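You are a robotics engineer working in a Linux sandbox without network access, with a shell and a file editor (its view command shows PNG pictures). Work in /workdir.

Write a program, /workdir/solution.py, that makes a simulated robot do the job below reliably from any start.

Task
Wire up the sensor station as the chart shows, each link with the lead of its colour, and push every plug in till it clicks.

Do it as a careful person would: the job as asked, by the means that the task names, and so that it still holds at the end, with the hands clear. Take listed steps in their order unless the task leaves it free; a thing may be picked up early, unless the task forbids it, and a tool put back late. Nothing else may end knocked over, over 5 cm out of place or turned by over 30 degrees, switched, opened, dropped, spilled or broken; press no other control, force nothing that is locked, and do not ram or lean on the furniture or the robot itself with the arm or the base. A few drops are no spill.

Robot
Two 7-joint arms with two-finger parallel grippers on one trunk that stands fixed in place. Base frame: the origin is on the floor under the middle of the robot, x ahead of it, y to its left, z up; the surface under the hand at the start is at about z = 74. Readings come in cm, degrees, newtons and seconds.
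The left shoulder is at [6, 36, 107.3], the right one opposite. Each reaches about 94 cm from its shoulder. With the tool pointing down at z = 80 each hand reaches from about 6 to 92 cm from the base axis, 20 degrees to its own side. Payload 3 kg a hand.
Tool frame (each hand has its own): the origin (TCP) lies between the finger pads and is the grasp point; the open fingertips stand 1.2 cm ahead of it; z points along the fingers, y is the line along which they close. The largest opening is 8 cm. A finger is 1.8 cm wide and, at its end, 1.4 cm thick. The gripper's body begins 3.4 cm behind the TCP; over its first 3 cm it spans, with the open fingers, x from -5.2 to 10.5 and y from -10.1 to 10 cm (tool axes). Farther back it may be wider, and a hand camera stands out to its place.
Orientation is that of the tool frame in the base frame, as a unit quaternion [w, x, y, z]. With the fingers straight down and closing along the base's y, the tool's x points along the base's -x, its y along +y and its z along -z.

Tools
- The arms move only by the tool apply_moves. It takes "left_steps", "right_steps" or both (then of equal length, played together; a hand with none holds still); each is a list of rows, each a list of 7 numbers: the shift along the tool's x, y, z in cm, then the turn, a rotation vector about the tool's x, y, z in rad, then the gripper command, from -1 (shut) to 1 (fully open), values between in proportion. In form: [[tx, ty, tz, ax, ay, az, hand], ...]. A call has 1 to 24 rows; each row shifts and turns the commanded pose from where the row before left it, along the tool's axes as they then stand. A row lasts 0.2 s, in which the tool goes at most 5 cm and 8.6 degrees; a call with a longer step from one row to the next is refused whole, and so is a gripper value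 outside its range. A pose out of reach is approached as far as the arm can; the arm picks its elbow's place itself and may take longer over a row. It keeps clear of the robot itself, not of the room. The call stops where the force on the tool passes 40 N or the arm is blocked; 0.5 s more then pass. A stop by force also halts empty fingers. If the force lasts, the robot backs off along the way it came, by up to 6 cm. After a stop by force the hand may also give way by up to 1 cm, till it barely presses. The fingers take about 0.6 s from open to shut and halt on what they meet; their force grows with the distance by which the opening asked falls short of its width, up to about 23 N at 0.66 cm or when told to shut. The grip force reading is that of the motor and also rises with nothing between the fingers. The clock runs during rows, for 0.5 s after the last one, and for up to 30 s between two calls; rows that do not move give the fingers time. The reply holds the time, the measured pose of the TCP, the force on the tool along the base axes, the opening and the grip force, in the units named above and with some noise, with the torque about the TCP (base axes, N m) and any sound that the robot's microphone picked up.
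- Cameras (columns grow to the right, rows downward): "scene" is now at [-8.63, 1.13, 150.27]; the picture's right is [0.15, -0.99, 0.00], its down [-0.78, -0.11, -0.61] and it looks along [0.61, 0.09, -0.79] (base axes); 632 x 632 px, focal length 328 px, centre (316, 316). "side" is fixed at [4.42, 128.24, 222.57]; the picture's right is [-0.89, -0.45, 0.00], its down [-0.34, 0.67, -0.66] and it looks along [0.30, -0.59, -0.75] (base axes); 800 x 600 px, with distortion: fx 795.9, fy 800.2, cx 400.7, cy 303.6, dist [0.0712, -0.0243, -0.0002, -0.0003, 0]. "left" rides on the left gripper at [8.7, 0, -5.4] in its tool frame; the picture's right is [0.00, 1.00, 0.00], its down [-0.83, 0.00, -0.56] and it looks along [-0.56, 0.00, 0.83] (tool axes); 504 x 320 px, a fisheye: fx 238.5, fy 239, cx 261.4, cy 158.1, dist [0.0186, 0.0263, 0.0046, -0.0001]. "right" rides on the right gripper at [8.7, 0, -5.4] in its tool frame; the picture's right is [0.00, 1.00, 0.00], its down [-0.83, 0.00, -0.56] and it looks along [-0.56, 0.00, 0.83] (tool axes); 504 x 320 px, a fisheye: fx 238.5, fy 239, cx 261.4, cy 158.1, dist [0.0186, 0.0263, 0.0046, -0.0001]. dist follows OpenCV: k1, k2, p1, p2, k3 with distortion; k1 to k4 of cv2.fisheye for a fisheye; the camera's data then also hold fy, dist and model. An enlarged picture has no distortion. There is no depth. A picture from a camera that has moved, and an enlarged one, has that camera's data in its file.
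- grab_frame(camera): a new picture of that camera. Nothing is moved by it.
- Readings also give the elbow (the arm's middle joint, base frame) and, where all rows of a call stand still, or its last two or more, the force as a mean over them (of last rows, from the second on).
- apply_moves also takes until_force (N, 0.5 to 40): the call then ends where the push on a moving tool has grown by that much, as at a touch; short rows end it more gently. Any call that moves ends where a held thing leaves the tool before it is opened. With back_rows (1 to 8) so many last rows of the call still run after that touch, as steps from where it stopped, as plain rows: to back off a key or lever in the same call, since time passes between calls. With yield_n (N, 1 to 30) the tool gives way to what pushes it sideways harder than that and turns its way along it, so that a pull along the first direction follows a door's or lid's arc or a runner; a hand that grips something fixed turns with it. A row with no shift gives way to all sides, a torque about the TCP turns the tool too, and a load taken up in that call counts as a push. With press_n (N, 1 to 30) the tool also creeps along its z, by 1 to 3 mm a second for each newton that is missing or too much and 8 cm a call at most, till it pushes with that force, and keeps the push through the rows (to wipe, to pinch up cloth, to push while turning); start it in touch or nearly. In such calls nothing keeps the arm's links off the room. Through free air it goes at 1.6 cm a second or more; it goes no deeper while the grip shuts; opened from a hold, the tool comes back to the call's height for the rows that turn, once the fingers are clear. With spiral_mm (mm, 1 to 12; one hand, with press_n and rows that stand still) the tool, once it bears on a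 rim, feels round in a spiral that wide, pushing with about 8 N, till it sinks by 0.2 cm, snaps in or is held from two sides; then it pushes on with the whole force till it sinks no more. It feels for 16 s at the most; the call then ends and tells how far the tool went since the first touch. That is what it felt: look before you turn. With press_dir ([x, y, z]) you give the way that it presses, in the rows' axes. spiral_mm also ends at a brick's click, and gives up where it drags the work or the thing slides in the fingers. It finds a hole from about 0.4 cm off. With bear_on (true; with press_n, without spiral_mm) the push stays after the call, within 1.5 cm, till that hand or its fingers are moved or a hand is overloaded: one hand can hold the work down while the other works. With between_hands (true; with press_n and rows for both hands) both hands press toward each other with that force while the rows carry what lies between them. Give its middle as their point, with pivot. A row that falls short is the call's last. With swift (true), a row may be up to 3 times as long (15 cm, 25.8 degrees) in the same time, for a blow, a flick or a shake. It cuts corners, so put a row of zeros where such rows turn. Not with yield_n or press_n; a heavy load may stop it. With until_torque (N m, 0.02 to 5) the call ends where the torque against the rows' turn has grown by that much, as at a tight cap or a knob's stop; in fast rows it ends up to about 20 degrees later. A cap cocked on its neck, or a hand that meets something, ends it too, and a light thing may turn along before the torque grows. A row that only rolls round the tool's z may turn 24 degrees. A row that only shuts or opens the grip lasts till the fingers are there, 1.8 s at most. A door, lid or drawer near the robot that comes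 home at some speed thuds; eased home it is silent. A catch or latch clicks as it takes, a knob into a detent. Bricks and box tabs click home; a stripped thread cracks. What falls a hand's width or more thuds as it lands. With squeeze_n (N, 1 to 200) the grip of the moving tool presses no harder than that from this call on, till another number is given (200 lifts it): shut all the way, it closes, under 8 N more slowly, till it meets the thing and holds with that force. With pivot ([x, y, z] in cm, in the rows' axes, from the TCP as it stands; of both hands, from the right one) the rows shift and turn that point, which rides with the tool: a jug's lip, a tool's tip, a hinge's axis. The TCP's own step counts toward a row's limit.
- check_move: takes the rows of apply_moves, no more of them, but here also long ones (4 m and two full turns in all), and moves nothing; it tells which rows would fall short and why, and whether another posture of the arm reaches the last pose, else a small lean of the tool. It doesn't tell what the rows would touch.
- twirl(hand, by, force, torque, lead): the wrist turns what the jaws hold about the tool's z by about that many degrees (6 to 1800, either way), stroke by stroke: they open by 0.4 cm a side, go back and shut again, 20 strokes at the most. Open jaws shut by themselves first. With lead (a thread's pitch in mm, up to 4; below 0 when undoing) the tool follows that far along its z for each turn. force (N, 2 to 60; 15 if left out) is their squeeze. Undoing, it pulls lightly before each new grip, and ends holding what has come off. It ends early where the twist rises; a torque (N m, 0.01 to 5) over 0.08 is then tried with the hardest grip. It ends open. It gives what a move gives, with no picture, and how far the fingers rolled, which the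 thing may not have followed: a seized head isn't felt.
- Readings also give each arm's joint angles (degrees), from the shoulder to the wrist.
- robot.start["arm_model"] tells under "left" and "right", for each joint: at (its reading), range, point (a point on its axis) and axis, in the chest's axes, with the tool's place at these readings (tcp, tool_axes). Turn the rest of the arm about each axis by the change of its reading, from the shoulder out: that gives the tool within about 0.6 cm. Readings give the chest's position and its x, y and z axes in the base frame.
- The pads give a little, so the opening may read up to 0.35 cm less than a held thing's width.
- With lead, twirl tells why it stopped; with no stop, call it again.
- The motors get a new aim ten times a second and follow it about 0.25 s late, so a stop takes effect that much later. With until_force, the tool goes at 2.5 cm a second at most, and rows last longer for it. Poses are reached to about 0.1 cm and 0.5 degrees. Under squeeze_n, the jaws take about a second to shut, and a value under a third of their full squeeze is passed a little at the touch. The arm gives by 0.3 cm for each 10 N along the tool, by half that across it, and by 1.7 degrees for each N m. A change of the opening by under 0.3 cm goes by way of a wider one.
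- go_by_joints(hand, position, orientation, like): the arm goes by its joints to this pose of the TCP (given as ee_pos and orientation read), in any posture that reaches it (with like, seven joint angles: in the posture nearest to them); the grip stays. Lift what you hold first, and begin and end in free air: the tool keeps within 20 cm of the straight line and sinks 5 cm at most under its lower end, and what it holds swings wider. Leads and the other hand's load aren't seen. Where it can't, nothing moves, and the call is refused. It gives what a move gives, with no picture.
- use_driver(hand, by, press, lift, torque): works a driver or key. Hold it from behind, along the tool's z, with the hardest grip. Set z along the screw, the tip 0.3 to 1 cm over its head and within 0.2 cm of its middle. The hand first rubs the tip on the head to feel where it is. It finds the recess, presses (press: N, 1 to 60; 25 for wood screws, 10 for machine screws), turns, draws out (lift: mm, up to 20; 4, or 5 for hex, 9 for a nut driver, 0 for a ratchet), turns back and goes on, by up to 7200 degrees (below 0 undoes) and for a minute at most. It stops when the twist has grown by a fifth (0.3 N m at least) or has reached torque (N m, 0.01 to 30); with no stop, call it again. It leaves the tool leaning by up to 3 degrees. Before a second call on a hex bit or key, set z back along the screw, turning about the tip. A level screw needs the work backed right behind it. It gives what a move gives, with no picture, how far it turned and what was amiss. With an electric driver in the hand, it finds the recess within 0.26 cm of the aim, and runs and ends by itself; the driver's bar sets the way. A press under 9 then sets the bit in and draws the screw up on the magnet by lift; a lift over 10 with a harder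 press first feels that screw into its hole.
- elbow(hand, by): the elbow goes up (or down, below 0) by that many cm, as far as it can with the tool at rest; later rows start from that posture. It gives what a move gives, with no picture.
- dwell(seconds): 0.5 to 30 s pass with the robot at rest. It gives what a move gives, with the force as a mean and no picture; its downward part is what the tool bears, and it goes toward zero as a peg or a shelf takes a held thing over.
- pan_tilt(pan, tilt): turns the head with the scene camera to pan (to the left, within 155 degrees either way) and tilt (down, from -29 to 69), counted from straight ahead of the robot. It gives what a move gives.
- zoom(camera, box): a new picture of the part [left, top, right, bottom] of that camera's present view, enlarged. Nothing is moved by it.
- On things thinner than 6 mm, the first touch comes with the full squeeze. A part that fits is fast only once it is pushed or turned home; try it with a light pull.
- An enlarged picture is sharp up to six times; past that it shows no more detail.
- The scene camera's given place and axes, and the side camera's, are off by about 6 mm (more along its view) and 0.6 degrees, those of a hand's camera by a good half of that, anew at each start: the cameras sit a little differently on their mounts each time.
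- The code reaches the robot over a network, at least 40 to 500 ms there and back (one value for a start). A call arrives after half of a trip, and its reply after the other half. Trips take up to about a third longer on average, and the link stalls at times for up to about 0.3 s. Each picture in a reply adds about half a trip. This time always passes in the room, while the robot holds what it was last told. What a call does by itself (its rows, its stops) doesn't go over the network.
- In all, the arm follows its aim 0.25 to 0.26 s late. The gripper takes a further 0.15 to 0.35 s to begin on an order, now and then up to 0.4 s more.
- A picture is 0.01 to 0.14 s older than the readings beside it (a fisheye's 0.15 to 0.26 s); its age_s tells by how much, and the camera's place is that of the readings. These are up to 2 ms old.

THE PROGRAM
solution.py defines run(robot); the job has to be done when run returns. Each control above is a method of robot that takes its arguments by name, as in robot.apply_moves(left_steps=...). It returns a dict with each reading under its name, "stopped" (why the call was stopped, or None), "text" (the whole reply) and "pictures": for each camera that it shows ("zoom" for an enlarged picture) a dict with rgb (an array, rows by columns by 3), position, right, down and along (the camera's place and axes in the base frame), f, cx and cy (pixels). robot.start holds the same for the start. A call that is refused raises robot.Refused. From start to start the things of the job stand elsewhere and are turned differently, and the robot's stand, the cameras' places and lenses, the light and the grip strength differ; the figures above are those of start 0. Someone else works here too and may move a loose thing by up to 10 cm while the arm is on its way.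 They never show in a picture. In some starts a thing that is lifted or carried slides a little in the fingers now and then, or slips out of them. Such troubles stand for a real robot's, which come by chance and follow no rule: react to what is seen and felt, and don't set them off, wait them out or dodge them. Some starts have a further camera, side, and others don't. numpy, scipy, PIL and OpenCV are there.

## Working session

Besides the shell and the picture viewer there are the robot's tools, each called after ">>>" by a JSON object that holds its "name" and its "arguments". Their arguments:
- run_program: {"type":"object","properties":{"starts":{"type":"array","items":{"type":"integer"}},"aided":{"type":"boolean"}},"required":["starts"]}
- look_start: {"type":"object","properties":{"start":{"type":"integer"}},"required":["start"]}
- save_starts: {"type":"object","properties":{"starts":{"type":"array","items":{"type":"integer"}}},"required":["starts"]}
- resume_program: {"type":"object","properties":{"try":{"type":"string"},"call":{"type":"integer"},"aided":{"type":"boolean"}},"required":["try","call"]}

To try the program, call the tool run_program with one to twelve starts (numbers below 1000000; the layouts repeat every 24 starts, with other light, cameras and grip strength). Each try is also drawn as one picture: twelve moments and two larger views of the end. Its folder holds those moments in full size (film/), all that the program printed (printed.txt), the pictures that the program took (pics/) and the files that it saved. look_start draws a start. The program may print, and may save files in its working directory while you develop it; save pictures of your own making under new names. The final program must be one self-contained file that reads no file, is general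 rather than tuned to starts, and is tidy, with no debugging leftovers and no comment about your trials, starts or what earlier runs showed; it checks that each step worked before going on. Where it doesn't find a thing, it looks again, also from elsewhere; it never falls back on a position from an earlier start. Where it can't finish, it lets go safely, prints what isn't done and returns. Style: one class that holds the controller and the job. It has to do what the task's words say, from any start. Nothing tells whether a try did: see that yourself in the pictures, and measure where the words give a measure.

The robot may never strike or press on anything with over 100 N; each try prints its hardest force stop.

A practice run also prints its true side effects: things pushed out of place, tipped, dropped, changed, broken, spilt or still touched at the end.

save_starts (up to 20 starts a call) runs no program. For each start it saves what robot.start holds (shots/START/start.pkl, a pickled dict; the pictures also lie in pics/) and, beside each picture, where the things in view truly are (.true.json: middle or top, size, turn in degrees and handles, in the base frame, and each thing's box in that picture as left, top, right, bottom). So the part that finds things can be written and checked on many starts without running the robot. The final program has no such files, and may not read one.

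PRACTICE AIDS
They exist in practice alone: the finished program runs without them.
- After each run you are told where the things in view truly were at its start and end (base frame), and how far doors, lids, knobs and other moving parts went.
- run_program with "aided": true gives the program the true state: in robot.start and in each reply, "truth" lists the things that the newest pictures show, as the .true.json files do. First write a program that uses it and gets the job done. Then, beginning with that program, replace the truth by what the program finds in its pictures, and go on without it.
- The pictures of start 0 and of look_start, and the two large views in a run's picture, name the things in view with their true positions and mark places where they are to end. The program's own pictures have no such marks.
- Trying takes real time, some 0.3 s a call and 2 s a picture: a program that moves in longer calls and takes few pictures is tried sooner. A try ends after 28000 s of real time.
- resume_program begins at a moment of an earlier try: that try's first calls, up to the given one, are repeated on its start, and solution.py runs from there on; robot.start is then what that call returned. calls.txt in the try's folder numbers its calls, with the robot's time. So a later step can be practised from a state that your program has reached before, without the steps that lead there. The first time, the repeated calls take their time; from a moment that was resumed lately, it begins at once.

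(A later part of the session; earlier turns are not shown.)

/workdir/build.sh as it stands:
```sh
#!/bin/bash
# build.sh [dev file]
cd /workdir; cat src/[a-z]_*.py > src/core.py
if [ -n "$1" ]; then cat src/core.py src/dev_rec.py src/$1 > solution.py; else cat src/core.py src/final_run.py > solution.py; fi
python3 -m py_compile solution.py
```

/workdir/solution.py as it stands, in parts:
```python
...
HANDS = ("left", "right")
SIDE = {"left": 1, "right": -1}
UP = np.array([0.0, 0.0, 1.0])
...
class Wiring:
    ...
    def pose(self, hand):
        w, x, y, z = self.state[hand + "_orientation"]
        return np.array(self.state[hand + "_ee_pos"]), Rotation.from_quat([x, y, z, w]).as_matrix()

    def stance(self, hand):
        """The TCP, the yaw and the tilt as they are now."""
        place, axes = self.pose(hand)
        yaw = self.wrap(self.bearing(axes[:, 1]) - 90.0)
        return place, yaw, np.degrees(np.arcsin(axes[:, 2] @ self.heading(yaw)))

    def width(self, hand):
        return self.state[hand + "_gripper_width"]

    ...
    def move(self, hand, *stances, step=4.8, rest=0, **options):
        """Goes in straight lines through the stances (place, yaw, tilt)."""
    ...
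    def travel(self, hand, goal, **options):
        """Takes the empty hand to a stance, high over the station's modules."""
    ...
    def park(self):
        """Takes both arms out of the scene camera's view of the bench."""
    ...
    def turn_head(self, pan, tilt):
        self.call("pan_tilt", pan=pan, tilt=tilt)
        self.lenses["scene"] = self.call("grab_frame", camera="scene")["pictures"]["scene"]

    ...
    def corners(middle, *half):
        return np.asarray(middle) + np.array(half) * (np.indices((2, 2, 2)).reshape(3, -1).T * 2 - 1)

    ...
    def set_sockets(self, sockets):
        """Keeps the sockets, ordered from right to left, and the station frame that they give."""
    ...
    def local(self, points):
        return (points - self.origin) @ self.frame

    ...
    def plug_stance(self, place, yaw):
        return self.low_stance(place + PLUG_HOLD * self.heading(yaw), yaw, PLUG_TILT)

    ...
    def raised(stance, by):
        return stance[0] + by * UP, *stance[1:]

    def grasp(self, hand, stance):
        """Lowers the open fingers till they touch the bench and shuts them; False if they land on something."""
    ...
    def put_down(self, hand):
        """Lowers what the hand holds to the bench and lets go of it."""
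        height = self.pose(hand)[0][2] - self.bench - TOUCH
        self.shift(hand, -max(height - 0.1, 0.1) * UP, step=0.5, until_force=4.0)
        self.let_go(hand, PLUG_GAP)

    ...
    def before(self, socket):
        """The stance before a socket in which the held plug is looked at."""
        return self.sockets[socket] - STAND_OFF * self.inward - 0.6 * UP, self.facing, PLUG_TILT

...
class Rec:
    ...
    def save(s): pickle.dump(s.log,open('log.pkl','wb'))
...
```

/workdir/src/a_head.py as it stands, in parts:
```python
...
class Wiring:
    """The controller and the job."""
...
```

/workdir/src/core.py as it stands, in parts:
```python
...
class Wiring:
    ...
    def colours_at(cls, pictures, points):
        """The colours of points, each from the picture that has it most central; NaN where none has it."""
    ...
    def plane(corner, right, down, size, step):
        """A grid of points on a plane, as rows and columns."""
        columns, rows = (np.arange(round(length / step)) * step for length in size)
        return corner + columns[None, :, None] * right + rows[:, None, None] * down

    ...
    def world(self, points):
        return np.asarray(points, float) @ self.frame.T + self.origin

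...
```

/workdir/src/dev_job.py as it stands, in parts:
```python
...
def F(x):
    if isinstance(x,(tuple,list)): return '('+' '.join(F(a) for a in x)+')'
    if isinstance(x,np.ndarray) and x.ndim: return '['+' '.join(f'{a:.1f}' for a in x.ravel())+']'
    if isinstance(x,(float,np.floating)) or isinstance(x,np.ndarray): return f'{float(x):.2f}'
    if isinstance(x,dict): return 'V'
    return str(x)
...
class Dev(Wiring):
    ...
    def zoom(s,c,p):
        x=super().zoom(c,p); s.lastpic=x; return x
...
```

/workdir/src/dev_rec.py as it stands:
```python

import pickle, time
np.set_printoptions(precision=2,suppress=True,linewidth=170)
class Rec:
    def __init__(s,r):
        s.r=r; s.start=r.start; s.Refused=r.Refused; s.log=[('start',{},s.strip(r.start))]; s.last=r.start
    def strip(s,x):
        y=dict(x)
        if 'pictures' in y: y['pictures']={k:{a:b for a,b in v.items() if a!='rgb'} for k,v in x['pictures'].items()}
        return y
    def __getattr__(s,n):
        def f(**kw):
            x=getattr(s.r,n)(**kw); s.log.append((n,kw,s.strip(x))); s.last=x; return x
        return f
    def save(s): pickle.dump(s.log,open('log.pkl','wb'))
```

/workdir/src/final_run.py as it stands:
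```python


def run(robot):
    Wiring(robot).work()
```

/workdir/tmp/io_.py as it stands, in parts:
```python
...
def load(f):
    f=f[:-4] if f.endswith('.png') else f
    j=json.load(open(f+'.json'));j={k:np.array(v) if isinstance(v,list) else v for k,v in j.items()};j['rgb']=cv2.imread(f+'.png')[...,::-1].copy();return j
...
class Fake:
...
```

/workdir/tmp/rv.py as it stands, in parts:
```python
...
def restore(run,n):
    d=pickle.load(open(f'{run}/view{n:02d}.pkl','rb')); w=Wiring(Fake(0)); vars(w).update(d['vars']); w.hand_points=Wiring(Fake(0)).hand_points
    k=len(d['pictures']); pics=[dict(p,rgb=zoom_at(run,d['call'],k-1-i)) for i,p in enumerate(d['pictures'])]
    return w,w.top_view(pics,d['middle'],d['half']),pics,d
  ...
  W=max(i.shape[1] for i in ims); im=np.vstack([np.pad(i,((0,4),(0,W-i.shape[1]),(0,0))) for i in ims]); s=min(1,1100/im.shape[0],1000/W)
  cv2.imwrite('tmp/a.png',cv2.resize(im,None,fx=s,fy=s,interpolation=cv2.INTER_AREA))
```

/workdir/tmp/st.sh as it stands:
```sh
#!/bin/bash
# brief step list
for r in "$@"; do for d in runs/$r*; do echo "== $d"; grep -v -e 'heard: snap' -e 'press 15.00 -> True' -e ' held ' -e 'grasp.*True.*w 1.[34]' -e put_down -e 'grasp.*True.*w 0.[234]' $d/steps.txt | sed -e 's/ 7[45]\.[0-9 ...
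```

View /workdir/tmp/b.png

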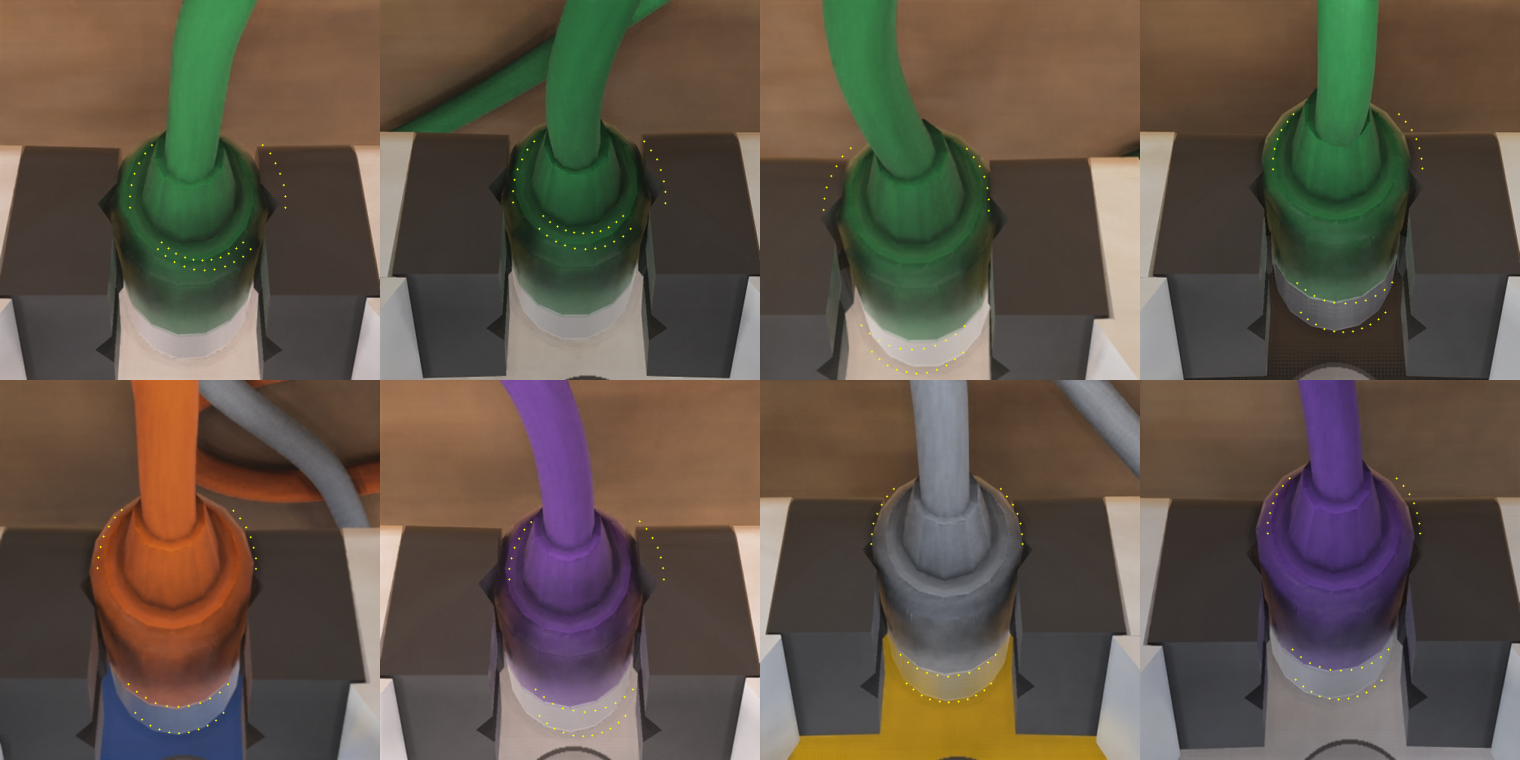

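```bash
cd /workdir && python3 - <<'E'
import sys; sys.path[:0]=['src','tmp']
from rv import *
run='runs/014_start31'; ims=[]
for n in (1,3,5,7,9):
    w,v,pics,d=restore(run,n)
    g=w.plane(w.world([30,68,74.2]),-w.across,-w.inward,(136,64),0.2)
    im=np.nan_to_num(w.colours_at(pics,g)).astype(np.uint8)[...,::-1].copy(); cv2.putText(im,str(n),(4,16),0,.6,(0,255,255),2); ims.append(im)
run='runs/014_start43'
for n in (7,):
    w,v,pics,d=restore(run,n)
    g=w.plane(w.world([30,68,74.2]),-w.across,-w.inward,(136,64),0.2)
    im=np.nan_to_num(w.colours_at(pics,g)).astype(np.uint8)[...,::-1].copy(); cv2.putText(im,str(n),(4,16),0,.6,(0,255,255),2); ims.append(im)
cv2.imwrite('tmp/a.png',np.vstack([np.hstack(ims[i:i+2]) for i in range(0,6,2)]))
E
```

```text
(no output)
```

View /workdir/tmp/a.png

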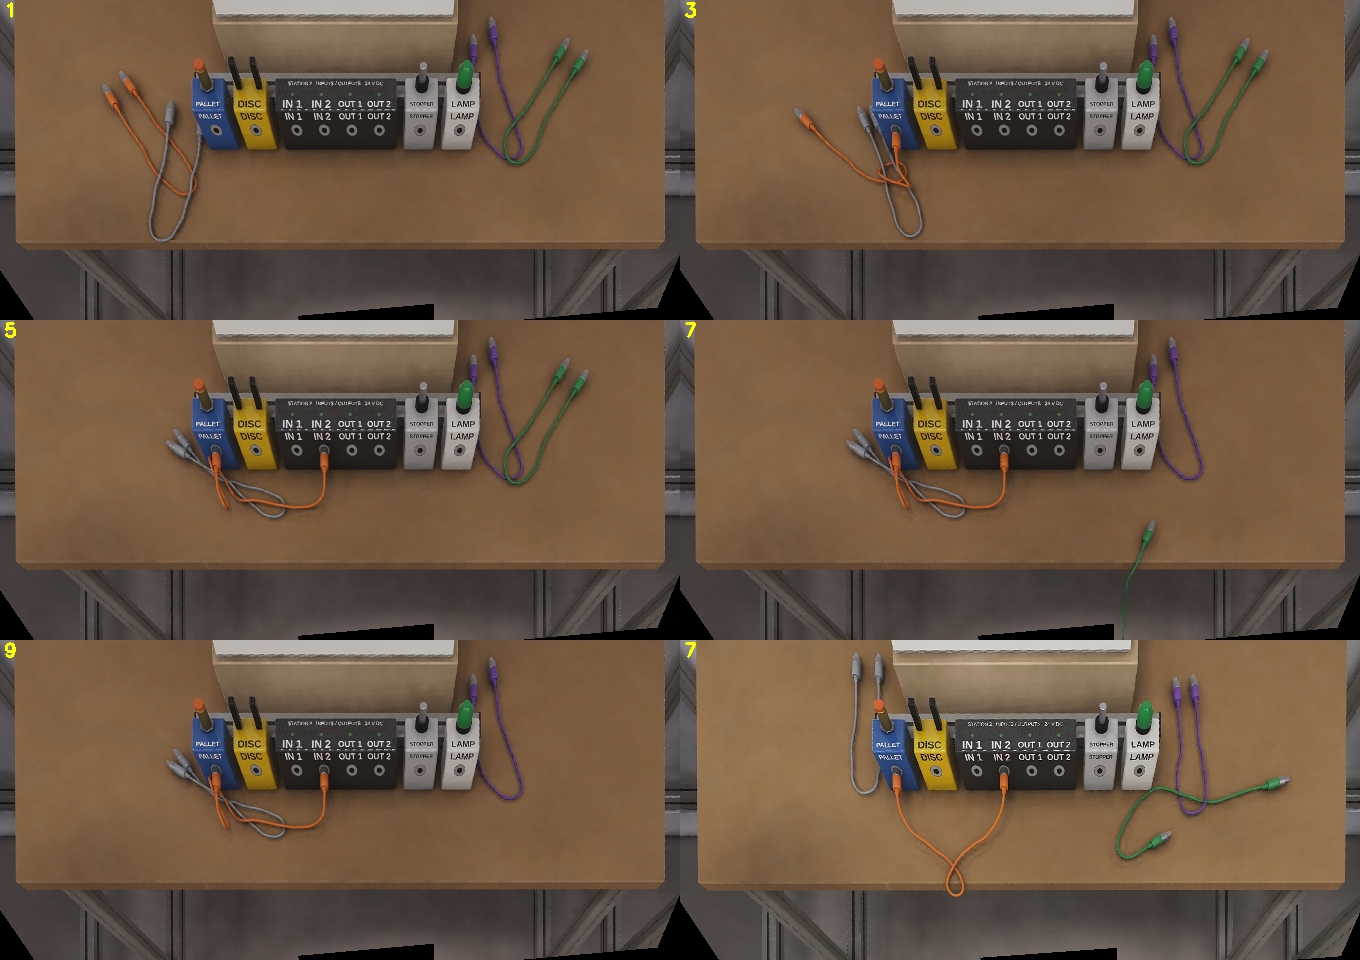

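```bash
cd /workdir && tmp/st.sh 014_start43 | sed -n 6,30p | cut -c1-120; python3 - <<'E'
import sys; sys.path[:0]=['src','tmp']
from rv import *
ims=[]
for run,ns in(('runs/014_start31',(10,12,14,16)),('runs/014_start43',(30,32,36,40))):
  for n in ns:
    w,v,pics,d=restore(run,n)
    im=pics[0]['rgb'][::-1,::-1,::-1].copy(); im=cv2.resize(im,(360,360)); cv2.putText(im,f'{n} {len(pics)}',(4,16),0,.6,(0,255,255),2); ims.append(im)
cv2.imwrite('tmp/a.png',np.vstack([np.hstack(ims[i:i+4]) for i in range(0,8,4)]))
E
```

```text
#117 t190 v9 drag 3 right ([58.0 -30.2] 37 3) ([63.0 -32.7] 127 3)
   #127 t208 grasp True at ([57.9 -30.0] 52 3) w 0.5
#135 t222 v11 plug_in 3 right ([64.5 -36.8] -74 1) 3
#157 t261 v13 drag 1 left ([80.9 43.5] -58 28) ([65.9 61.0] -58 28)
#163 t274 v15 drag 1 left ([68.5 41.0] -78 28) ([63.5 61.0] -78 28)
#182 t313 v17 plug_in 1 left ([82.4 49.4] -49 0) 6
   joints #204 t354 [-11.9, -44.6, -28.1, 149.7, -20.2, 72.6, -26.4] [30.01, 60.01, 109.97] None
#207 t360 v19 plug_in 1 left ([66.0 52.0] 48 0) 5
#229 t398 v21 looks_from_hands 
#240 t426 v26 drag 2 right ([80.6 -23.3] 104 15) ([75.6 -35.8] 104 15)
#246 t438 v28 looks_from_hands 
#259 t472 v34 drag 2 right ([76.7 -22.0] 124 28) ([61.7 -42.0] 124 28)
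   joints #263 t484 [-12.2, -44.9, -27.8, 150.0, -20.3, 72.3, -26.1] [30.01, -59.97, 110.01] None
#266 t487 v36 looks_from_hands 
#279 t521 v42 drag 2 right ([77.5 -22.4] 124 28) ([62.5 -42.4] 124 28)
#285 t533 v44 looks_from_hands 
   joints #293 t552 [-12.0, -44.7, -28.0, 149.8, -20.3, 72.4, -26.3] [30.06, 60.04, 109.98] None
#297 t564 v49 drag 2 right ([81.0 -23.2] 112 15) ([76.0 -35.7] 112 15)
   joints #301 t576 [-12.0, -44.8, -28.0, 149.9, -20.4, 72.3, -26.5] [30.0, -59.99, 109.95] None
#304 t578 v51 looks_from_hands 
#315 t606 v56 drag 2 right ([80.4 -23.0] 112 15) ([72.9 -38.0] 112 15)
#321 t620 v58 looks_from_hands 
#332 t648 v63 drag 2 right ([80.8 -23.1] 112 15) ([68.3 -35.6] 112 15)
#338 t660 v65 looks_from_hands 
   joints #346 t679 [-11.9, -44.9, -28.1, 149.9, -20.4, 72.5, -26.3] [30.0, 59.97, 109.96] None
```

View /workdir/tmp/a.png

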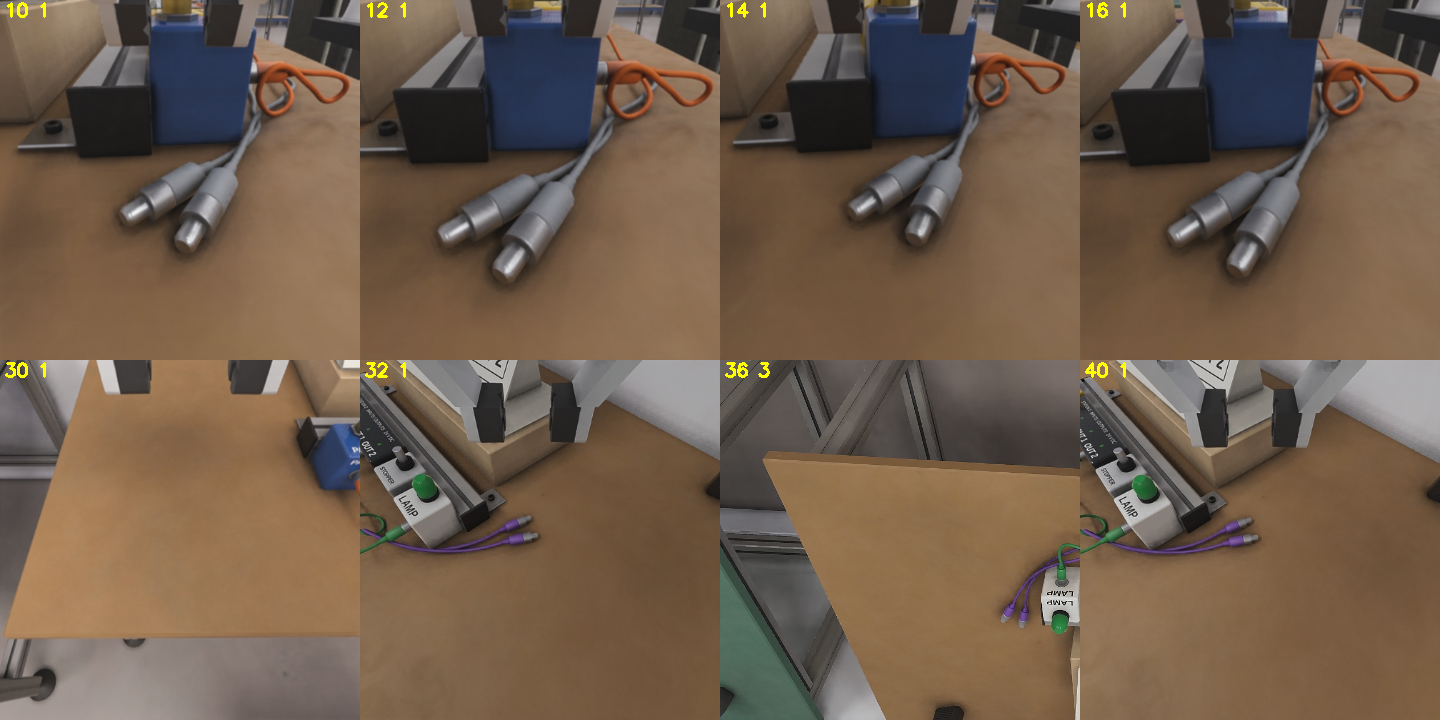

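```bash
cd /workdir && python3 - <<'E'
import sys; sys.path[:0]=['src','tmp']
from io_ import *; from core import *
ims=[]
for n in range(24):
    f=Fake(n); p=f.start['pictures']['scene']; w=Wiring(f)
    g=w.plane(np.array([98,75,74.2]),-np.array([0,1.,0]),-np.array([1.,0,0]),(135,54),0.27)
    im=np.nan_to_num(w.colours_at([p],g)).astype(np.uint8)[...,::-1].copy(); cv2.putText(im,str(n),(4,16),0,.6,(0,255,255),2); ims.append(im)
cv2.imwrite('tmp/a.png',np.vstack([np.hstack(ims[i:i+3]) for i in range(0,24,3)]))
E
```

```text
(no output)
```

View /workdir/tmp/a.png

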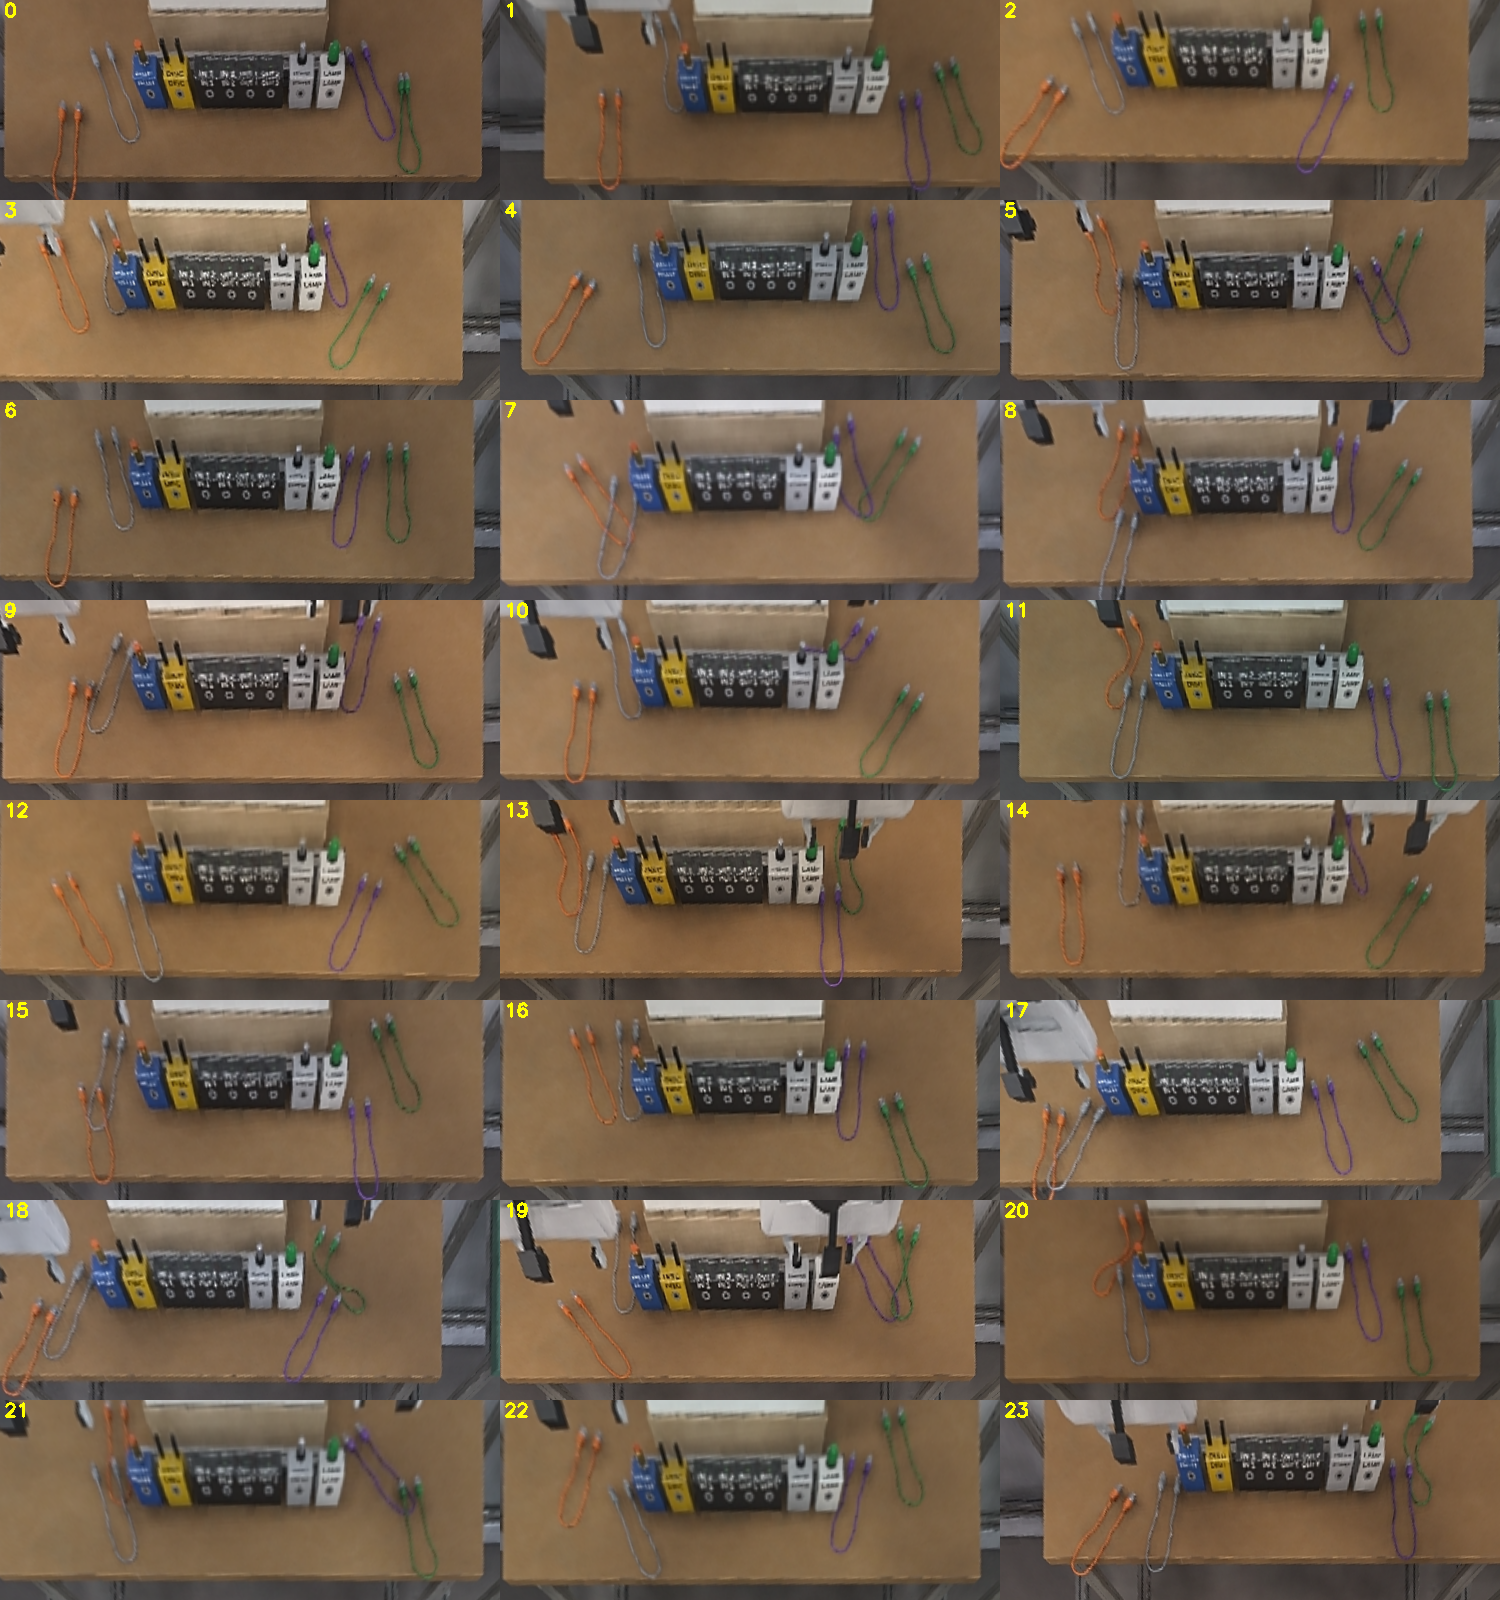

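```bash
cd /workdir && cat > tmp/mkres.py <<'E'
"""mkres.py run view jobfile: builds a solution.py for resume_program with the state of that view"""
import sys,pickle,base64,glob,subprocess
run=glob.glob(f'runs/{sys.argv[1]}*')[0]
d=pickle.load(open(f'{run}/view{int(sys.argv[2]):02d}.pkl','rb'))['vars']
d={k:v for k,v in d.items() if k not in('state','hand_points','shots','nview','nheld','sounds')}
for l in d['links']: l.pop('words',None)
subprocess.run(['./build.sh','dev_job.py'])
s=open('solution.py').read()
s+=f'''
import base64
STATE=pickle.loads(base64.b64decode({base64.b64encode(pickle.dumps(d))!r}))
def resumed(robot):
    r=Rec(robot); st=dict(r.start); pics={{h:r.grab_frame(camera=h)['pictures'][h] for h in HANDS+('scene',)}}
    r.start=dict(st,pictures=pics); w=Dev(r); vars(w).update(STATE); w.lenses['scene']=pics['scene']; w.parked=set()
    for h in HANDS: w.gap[h]=0.0 if w.state[h+'_grasp_force']>10 else w.width(h)
    return r,w
'''+open(sys.argv[3]).read()
open('solution.py','w').write(s)
E
cat > tmp/x1.py <<'E'
def run(robot):
    r,w=resumed(robot); h='right'
    def snap():
        w.zoom('scene',w.corners([70,-32,92],25,30,20)); r.zoom(camera='left',box=[100,0,420,320]); print(F(w.stance(h)),w.state[h+'_force'],w.width(h))
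    w.move('left',(np.array([35,10,105.]),-50,50))
    p,yaw,t=w.stance(h)
    for z,x in((87,86),(97,84),(107,81),(117,78),(127,75)):
        w.move(h,(np.array([x,p[1]-3,z]),yaw,t),step=2.0,rest=2); snap()
    w.move(h,(np.array([70,-45,127.]),0,t),step=2.0,rest=6); snap()
    w.move(h,(np.array([69,-43,117.]),0,t),step=2.0,rest=2); snap()
    e=w.before(0)
    a=w.stance(h)[0]
    for s in (.33,.66,1):
        w.move(h,(a+(e[0]-a)*s,0,t),step=2.0,rest=2); snap()
E
python3 tmp/mkres.py 014_start31 5 tmp/x1.py
```

```text
(no output)
```

>>> {"name": "resume_program", "arguments": {"try": "014_start31", "call": 87, "aided": true}}

```text
start 31: the program ran to its end; ended at 169 s after 34 calls; force stops 0; side effects: io green a is still touched; picture: runs/015_start31/film.png
truly, at the start (base frame, cm): orange lead middle [68.7, 45.7, 74.3]; orange plug middle [78.6, 55.1, 74.7], turned 120.0 degrees; orange plug middle [81.2, 51.5, 74.7], turned 126.0 degrees; grey lead middle [60.8, 43.3, 74.5]; grey plug middle [75.3, 43.5, 74.8], turned 83.0 degrees; grey plug middle [72.8, 37.3, 74.7], turned 82.0 degrees; purple lead middle [76.7, -21.0, 74.3]; purple plug middle [88.1, -16.3, 74.7], turned 91.0 degrees; purple plug middle [91.6, -20.2, 74.7], turned 100.0 degrees; green lead middle [75.0, -28.4, 74.4]; green plug middle [87.8, -33.6, 74.7], turned 60.0 degrees; green plug middle [85.5, -37.3, 74.7], turned 58.0 degrees
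truly, at the end (base frame, cm): orange lead middle [64.6, 29.0, 76.8]; orange plug middle [66.5, 13.6, 74.8], turned 39.0 degrees; orange plug middle [67.3, 33.0, 78.0], turned 91.0 degrees; grey lead middle [60.3, 35.2, 74.3]; grey plug middle [72.8, 40.7, 74.7], turned 115.0 degrees; grey plug middle [73.2, 39.2, 74.7], turned 113.0 degrees; purple lead middle [76.7, -21.0, 74.3]; purple plug middle [88.2, -16.4, 74.8], turned 93.0 degrees; purple plug middle [91.6, -20.2, 74.8], turned 100.0 degrees; green lead middle [62.6, -30.2, 74.6]; green plug middle [62.3, -13.2, 76.8], turned 90.0 degrees; green plug middle [77.7, -47.9, 74.8], turned 40.0 degrees; wiring chart middle [94.4, 10.0, 95.3], turned -90.0 degrees
([86.0 -36.4 87.0] -30.86 17.30) [-0.9, -0.5, 0.1] 1.37
([84.0 -36.4 97.1] -31.36 17.14) [-0.1, -1.3, 0.1] 1.37
([81.1 -36.5 107.0] -31.30 17.02) [-0.5, -1.0, -0.5] 1.37
([77.8 -36.4 117.1] -30.87 17.44) [0.2, -0.9, -0.3] 1.37
([75.0 -36.4 126.8] -30.87 17.44) [-1.0, 0.9, -1.3] 1.37
([70.0 -45.2 127.1] 0.11 17.38) [-0.6, -0.3, -0.1] 1.37
([69.0 -42.7 116.9] 0.00 17.25) [-0.4, 0.1, -0.4] 1.37
([66.4 -33.0 104.0] 0.00 16.91) [-0.6, 0.7, -0.9] 1.37
([64.2 -23.0 90.9] -0.11 17.14) [-0.2, 0.2, 0.3] 1.37
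([61.4 -13.2 77.5] -0.02 17.61) [0.5, 0.0, -0.9] 1.37
```

```bash
cd /workdir; ls runs/015_start31/pics | grep png | wc -l; python3 - <<'E'
import glob,cv2,numpy as np
fs=sorted(glob.glob('runs/015_start31/pics/*zoom.png'))[-20:]
ims=[cv2.resize(cv2.imread(f),(300,300),interpolation=cv2.INTER_AREA) for f in fs]
a=ims[0::2]; b=[i[::-1,::-1] for i in ims[1::2]]
cv2.imwrite('tmp/a.png',np.vstack([np.hstack(a[:5]),np.hstack(b[:5]),np.hstack(a[5:]),np.hstack(b[5:])]))
E
```

```text
23
```

View /workdir/tmp/a.png

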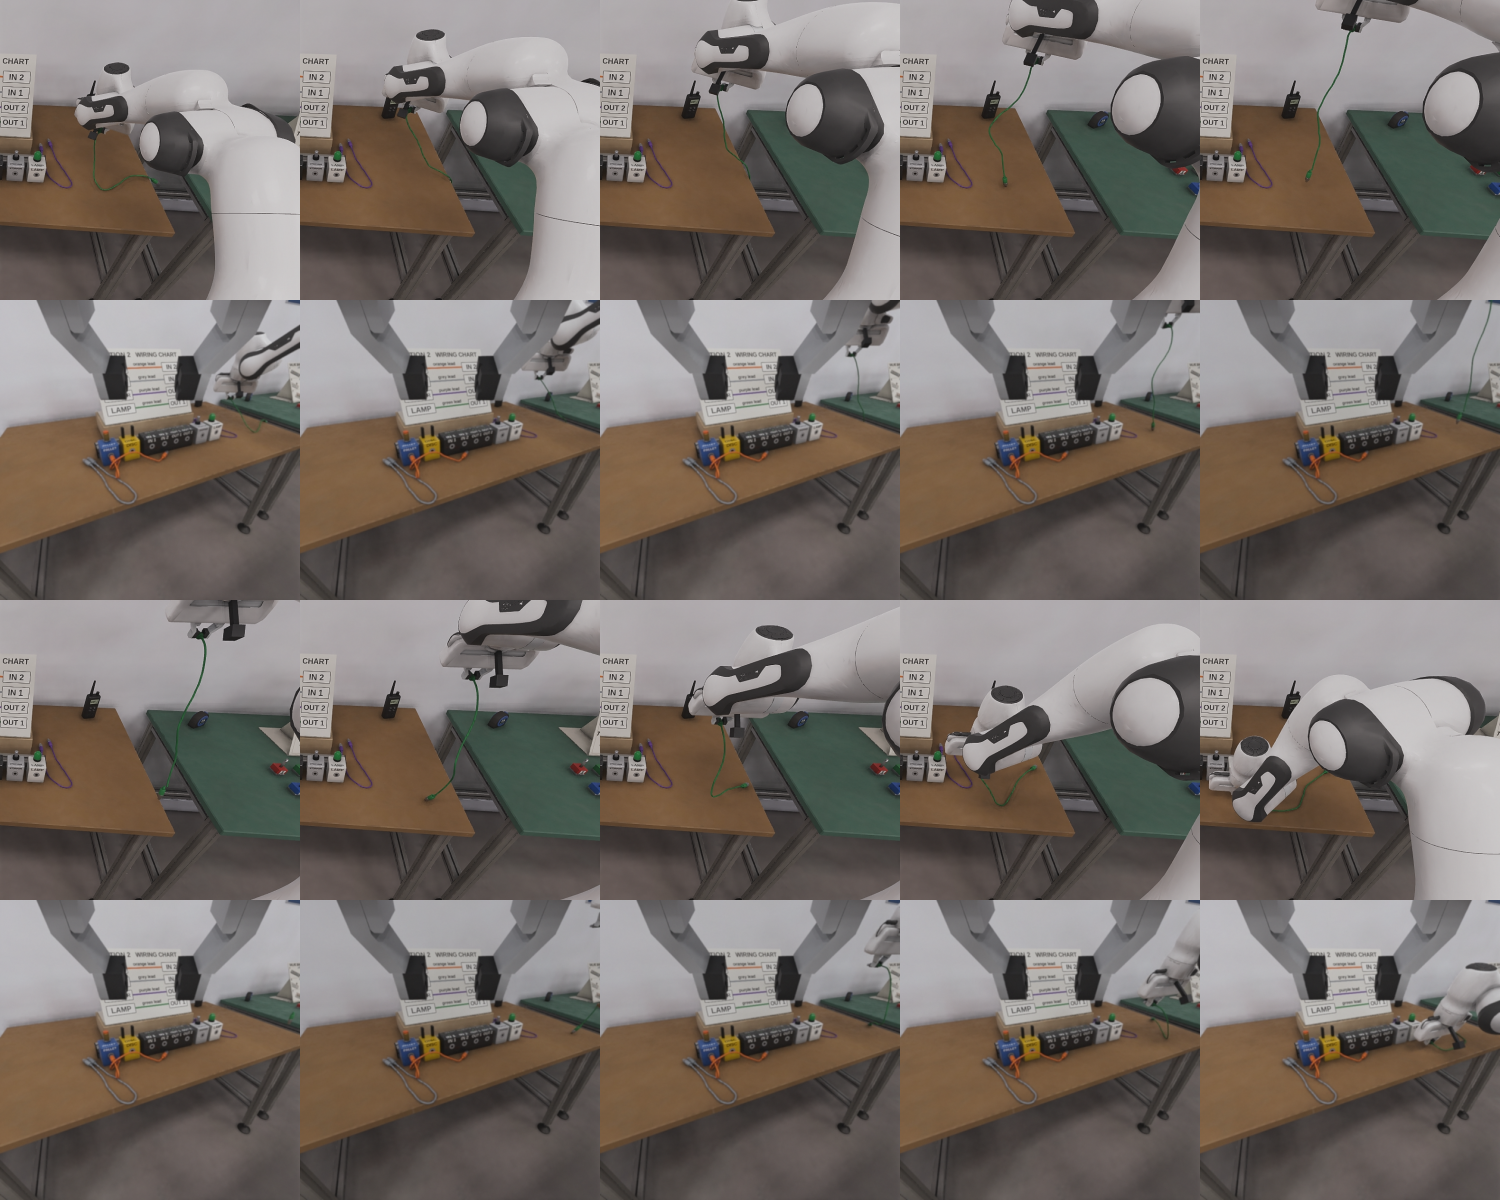

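```bash
cd /workdir && nproc && ./build.sh dev_job.py && cat >> solution.py <<'E'

def run(robot):
    r=Rec(robot); w=Dev(r); w.park(); w.turn_head(5.,42.)
    def T(name=None):
        t=r.grab_frame(camera='scene')['truth']; t=t['things'] if isinstance(t,dict) else t
        return t
    t=T(); yc=[x for x in t if 'chart' in x['name']][0]['centre'][1]
    w.set_sockets(np.array([[69.05,yc+v,78.] for v in(-23,-15.5,-7.8,-2.6,2.6,7.8,15.5,23)]))
    for hand,name,inner in(('right','green plug',True),('left','orange plug',False)):
        s=SIDE[hand]
        P=sorted([x for x in t if x['name']==name],key=lambda x:s*x['centre'][1]); x=P[0 if inner else 1]
        yaw=(x['yaw']%180)-90; st=w.plug_stance(np.array(x['centre']),yaw); w.gap[hand]=2.4
        w.travel(hand,w.raised(st,7)); w.grasp(hand,st); print(hand,'inner',inner,w.width(hand))
        for vs,u0,v0 in((23,0,45),(23,-3,52),(2.6,0,45),(2.6,8,42),(2.6,-3,40),(7.8,8,50),(15.5,10,42)):
            p,yaw,tilt=w.stance(hand); top=w.world([u0,s*v0,127.])
            w.move(hand,(p+12*UP,yaw,tilt),(np.r_[(p[:2]+top[:2])/2,115],yaw/2,tilt),(top,0,tilt),step=2.5,rest=8)
            end=w.world([-7.5,s*vs,77.4]); way=[]
            for a in np.radians([0,22,45,68,90]):
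                way.append((np.r_[top[:2]+(end-top)[:2]*np.sin(a),end[2]+(117-end[2])*np.cos(a)],0,tilt))
            w.move(hand,*way,(end+[4.5,0,1],0,tilt),step=2.0,rest=3)
            w.zoom('scene',w.corners([70,yc+s*35,76],25,30,2))
            Q=[q for q in r.last['truth'] if q['name']==name] if isinstance(r.last['truth'],list) else [q for q in r.last['truth']['things'] if q['name']==name]
            print((vs,u0,v0),[(np.round(w.local(np.array(q['centre']))*[1,s,1]).tolist(),s*(q['yaw']%180-90)) for q in Q if np.linalg.norm(q['centre']-w.pose(hand)[0])>3],w.width(hand))
            w.move(hand,(end-[3,0,0],0,tilt))
        w.put_down(hand); w.park()
    r.save()
E
```

```text
2
```

>>> {"name": "run_program", "arguments": {"starts": [12,4], "aided": true}}

```text
start 12: the program crashed; ended at 9 s after 5 calls; force stops 0; side effects: none; picture: runs/016_start12/film.png
truly, at the start (base frame, cm): orange lead middle [60.5, 50.4, 74.3]; orange plug middle [71.5, 58.7, 74.7], turned 118.0 degrees; orange plug middle [73.6, 54.8, 74.7], turned 118.0 degrees; grey lead middle [57.9, 35.7, 74.3]; grey plug middle [70.3, 41.6, 74.7], turned 107.0 degrees; grey plug middle [71.6, 37.4, 74.7], turned 106.0 degrees; purple lead middle [61.1, -19.2, 74.3]; purple plug middle [74.5, -22.4, 74.7], turned 67.0 degrees; purple plug middle [72.8, -26.5, 74.7], turned 67.0 degrees; green lead middle [72.5, -42.0, 74.3]; green plug middle [82.5, -32.6, 74.7], turned 124.0 degrees; green plug middle [85.0, -36.3, 74.7], turned 124.0 degrees; wiring chart middle [94.8, 10.1, 95.3], turned -91.0 degrees
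truly, at the end (base frame, cm): orange lead middle [60.5, 50.4, 74.3]; orange plug middle [71.5, 58.7, 74.7], turned 118.0 degrees; orange plug middle [73.6, 54.8, 74.7], turned 118.0 degrees; grey lead middle [57.9, 35.7, 74.3]; grey plug middle [70.3, 41.6, 74.7], turned 107.0 degrees; grey plug middle [71.6, 37.4, 74.7], turned 106.0 degrees; purple lead middle [61.1, -19.2, 74.3]; purple plug middle [72.8, -26.5, 74.7], turned 67.0 degrees; green lead middle [72.5, -42.0, 74.3]; green plug middle [82.5, -32.6, 74.7], turned 124.0 degrees; green plug middle [85.0, -36.3, 74.7], turned 124.0 degrees
Traceback (most recent call last):
  File "solution.py", line 1202, in run
    t=T(); yc=[x for x in t if 'chart' in x['name']][0]['centre'][1]
              ~~~~~~~~~~~~~~~~~~~~~~~~~~~~~~~~~~~~~~^^^
IndexError: list index out of range

start 4: the program crashed; ended at 10 s after 5 calls; force stops 0; side effects: none; picture: runs/016_start4/film.png
truly, at the start (base frame, cm): orange lead middle [61.0, 59.8, 74.3]; orange plug middle [73.7, 54.5, 74.7], turned 58.0 degrees; orange plug middle [71.3, 50.8, 74.7], turned 58.0 degrees; grey lead middle [66.9, 34.4, 74.3]; grey plug middle [80.1, 38.3, 74.7], turned 97.0 degrees; grey plug middle [80.7, 33.9, 74.7], turned 97.0 degrees; purple lead middle [76.8, -28.2, 74.3]; purple plug middle [90.1, -24.7, 74.7], turned 95.0 degrees; purple plug middle [90.5, -29.1, 74.7], turned 95.0 degrees; green lead middle [64.5, -41.3, 74.3]; green plug middle [76.5, -34.6, 74.7], turned 110.0 degrees; green plug middle [78.0, -38.8, 74.7], turned 110.0 degrees; wiring chart middle [94.6, 5.3, 95.3], turned -90.0 degrees
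truly, at the end (base frame, cm): orange lead middle [61.0, 59.8, 74.3]; orange plug middle [73.7, 54.5, 74.7], turned 58.0 degrees; orange plug middle [71.3, 50.8, 74.7], turned 58.0 degrees; grey lead middle [66.9, 34.4, 74.3]; grey plug middle [80.1, 38.3, 74.7], turned 97.0 degrees; grey plug middle [80.7, 33.9, 74.7], turned 97.0 degrees; purple lead middle [76.8, -28.2, 74.3]; purple plug middle [90.1, -24.7, 74.7], turned 95.0 degrees; purple plug middle [90.5, -29.1, 74.7], turned 95.0 degrees; green lead middle [64.5, -41.3, 74.3]; green plug middle [76.5, -34.6, 74.7], turned 110.0 degrees; green plug middle [78.0, -38.8, 74.7], turned 110.0 degrees
Traceback (most recent call last):
  File "solution.py", line 1202, in run
    t=T(); yc=[x for x in t if 'chart' in x['name']][0]['centre'][1]
              ~~~~~~~~~~~~~~~~~~~~~~~~~~~~~~~~~~~~~~^^^
IndexError: list index out of range
```

```bash
cd /workdir && python3 - <<'E'
s=open('solution.py').read()
s=s.replace("t=T(); yc=[x for x in t if 'chart' in x['name']][0]['centre'][1]","t=T(); t0=r.start['truth']; t0=t0['things'] if isinstance(t0,dict) else t0; yc=([x['centre'][1] for x in t0+t if 'chart' in x['name']] or [10.0 if max(x['centre'][1] for x in t if x['name']=='orange plug')>57 else 5.0])[0]")
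open('solution.py','w').write(s)
E
```

```text
(no output)
```

>>> {"name": "run_program", "arguments": {"starts": [12,4], "aided": true}}

```text
start 12: the program ran to its end; ended at 334 s after 114 calls; force stops 0; side effects: none; picture: runs/017_start12/film.png
truly, at the start (base frame, cm): orange lead middle [60.5, 50.4, 74.3]; orange plug middle [71.5, 58.7, 74.7], turned 118.0 degrees; orange plug middle [73.6, 54.8, 74.7], turned 118.0 degrees; grey lead middle [57.9, 35.7, 74.3]; grey plug middle [70.3, 41.6, 74.7], turned 107.0 degrees; grey plug middle [71.6, 37.4, 74.7], turned 106.0 degrees; purple lead middle [61.1, -19.2, 74.3]; purple plug middle [74.5, -22.4, 74.7], turned 67.0 degrees; purple plug middle [72.8, -26.5, 74.7], turned 67.0 degrees; green lead middle [72.5, -42.0, 74.3]; green plug middle [82.5, -32.6, 74.7], turned 124.0 degrees; green plug middle [85.0, -36.3, 74.7], turned 124.0 degrees; wiring chart middle [94.8, 10.1, 95.3], turned -91.0 degrees
truly, at the end (base frame, cm): orange lead middle [57.5, 42.8, 74.5]; orange plug middle [58.3, 24.1, 75.0], turned -173.0 degrees; orange plug middle [74.6, 51.4, 74.8], turned -74.0 degrees; grey lead middle [58.4, 33.4, 74.3]; grey plug middle [69.9, 40.5, 74.8], turned 120.0 degrees; grey plug middle [71.5, 37.4, 74.8], turned 109.0 degrees; purple lead middle [61.2, -19.2, 74.3]; purple plug middle [74.5, -22.4, 74.8], turned 67.0 degrees; purple plug middle [73.0, -26.4, 74.8], turned 66.0 degrees; green lead middle [56.7, -14.5, 75.6]; green plug middle [59.2, -3.2, 74.8], turned 90.0 degrees; green plug middle [70.1, -30.7, 74.8], turned -138.0 degrees
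right inner True 1.35
(23, 0, 45) [([-3.0, 51.0, 75.0], 47.0)] 1.35
(23, -3, 52) [([-1.0, 51.0, 75.0], 41.0)] 1.35
(2.6, 0, 45) [([-7.0, 34.0, 75.0], 61.0)] 1.35
(2.6, 8, 42) [([-4.0, 35.0, 75.0], 61.0)] 1.35
(2.6, -3, 40) [([-10.0, 33.0, 75.0], 70.0)] 1.35
(7.8, 8, 50) [([-5.0, 40.0, 75.0], 69.0)] 1.36
(15.5, 10, 42) [([1.0, 41.0, 75.0], 49.0)] 1.36
left inner False 1.34
(23, 0, 45) [([1.0, 44.0, 75.0], 41.0)] 1.35
(23, -3, 52) [([1.0, 45.0, 75.0], 38.0)] 1.34
(2.6, 0, 45) [([-8.0, 37.0, 75.0], 66.0)] 1.35
(2.6, 8, 42) [([-1.0, 36.0, 75.0], 59.0)] 1.35
(2.6, -3, 40) [([-11.0, 39.0, 75.0], 79.0)] 1.35
(7.8, 8, 50) [([-0.0, 41.0, 75.0], 51.0)] 1.35
(15.5, 10, 42) [([5.0, 42.0, 75.0], 32.0)] 1.35

start 4: the program ran to its end; ended at 362 s after 115 calls; force stops 0; side effects: none; picture: runs/017_start4/film.png
truly, at the start (base frame, cm): orange lead middle [61.0, 59.8, 74.3]; orange plug middle [73.7, 54.5, 74.7], turned 58.0 degrees; orange plug middle [71.3, 50.8, 74.7], turned 58.0 degrees; grey lead middle [66.9, 34.4, 74.3]; grey plug middle [80.1, 38.3, 74.7], turned 97.0 degrees; grey plug middle [80.7, 33.9, 74.7], turned 97.0 degrees; purple lead middle [76.8, -28.2, 74.3]; purple plug middle [90.1, -24.7, 74.7], turned 95.0 degrees; purple plug middle [90.5, -29.1, 74.7], turned 95.0 degrees; green lead middle [64.5, -41.3, 74.3]; green plug middle [76.5, -34.6, 74.7], turned 110.0 degrees; green plug middle [78.0, -38.8, 74.7], turned 110.0 degrees; wiring chart middle [94.6, 5.3, 95.3], turned -90.0 degrees
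truly, at the end (base frame, cm): orange lead middle [58.3, 34.6, 74.5]; orange plug middle [61.2, 15.5, 74.8], turned 173.0 degrees; orange plug middle [72.9, 46.7, 74.8], turned -68.0 degrees; grey lead middle [66.9, 34.5, 74.3]; grey plug middle [80.0, 38.3, 74.8], turned 98.0 degrees; grey plug middle [80.7, 33.9, 74.8], turned 94.0 degrees; purple lead middle [76.8, -28.2, 74.3]; purple plug middle [90.1, -24.7, 74.8], turned 95.0 degrees; purple plug middle [90.5, -29.1, 74.7], turned 95.0 degrees; green lead middle [58.5, -20.6, 74.7]; green plug middle [63.1, -9.9, 74.8], turned -8.0 degrees; green plug middle [68.1, -33.4, 74.8], turned -142.0 degrees
right inner True 1.4
(23, 0, 45) [([8.0, 46.0, 75.0], 22.0)] 1.4
(23, -3, 52) [([0.0, 52.0, 75.0], 43.0)] 1.4
(2.6, 0, 45) [([-10.0, 34.0, 75.0], 58.0)] 1.4
(2.6, 8, 42) [([-3.0, 35.0, 75.0], 57.0)] 1.4
(2.6, -3, 40) [([-9.0, 32.0, 75.0], 62.0)] 1.4
(7.8, 8, 50) [([-1.0, 38.0, 75.0], 53.0)] 1.4
(15.5, 10, 42) [([-1.0, 39.0, 75.0], 52.0)] 1.4
left inner False 1.36
(23, 0, 45) [([10.0, 35.0, 75.0], -4.0)] 1.38
(23, -3, 52) [([-6.0, 51.0, 75.0], 49.0)] 1.39
(2.6, 0, 45) [([-8.0, 43.0, 75.0], 66.0)] 1.38
(2.6, 8, 42) [([-7.0, 32.0, 75.0], 89.0)] 1.39
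(2.6, -3, 40) [([-9.0, 40.0, 75.0], 71.0)] 1.38
(7.8, 8, 50) [([-1.0, 45.0, 75.0], 63.0)] 1.38
(15.5, 10, 42) [([4.0, 42.0, 75.0], 32.0)] 1.37
```

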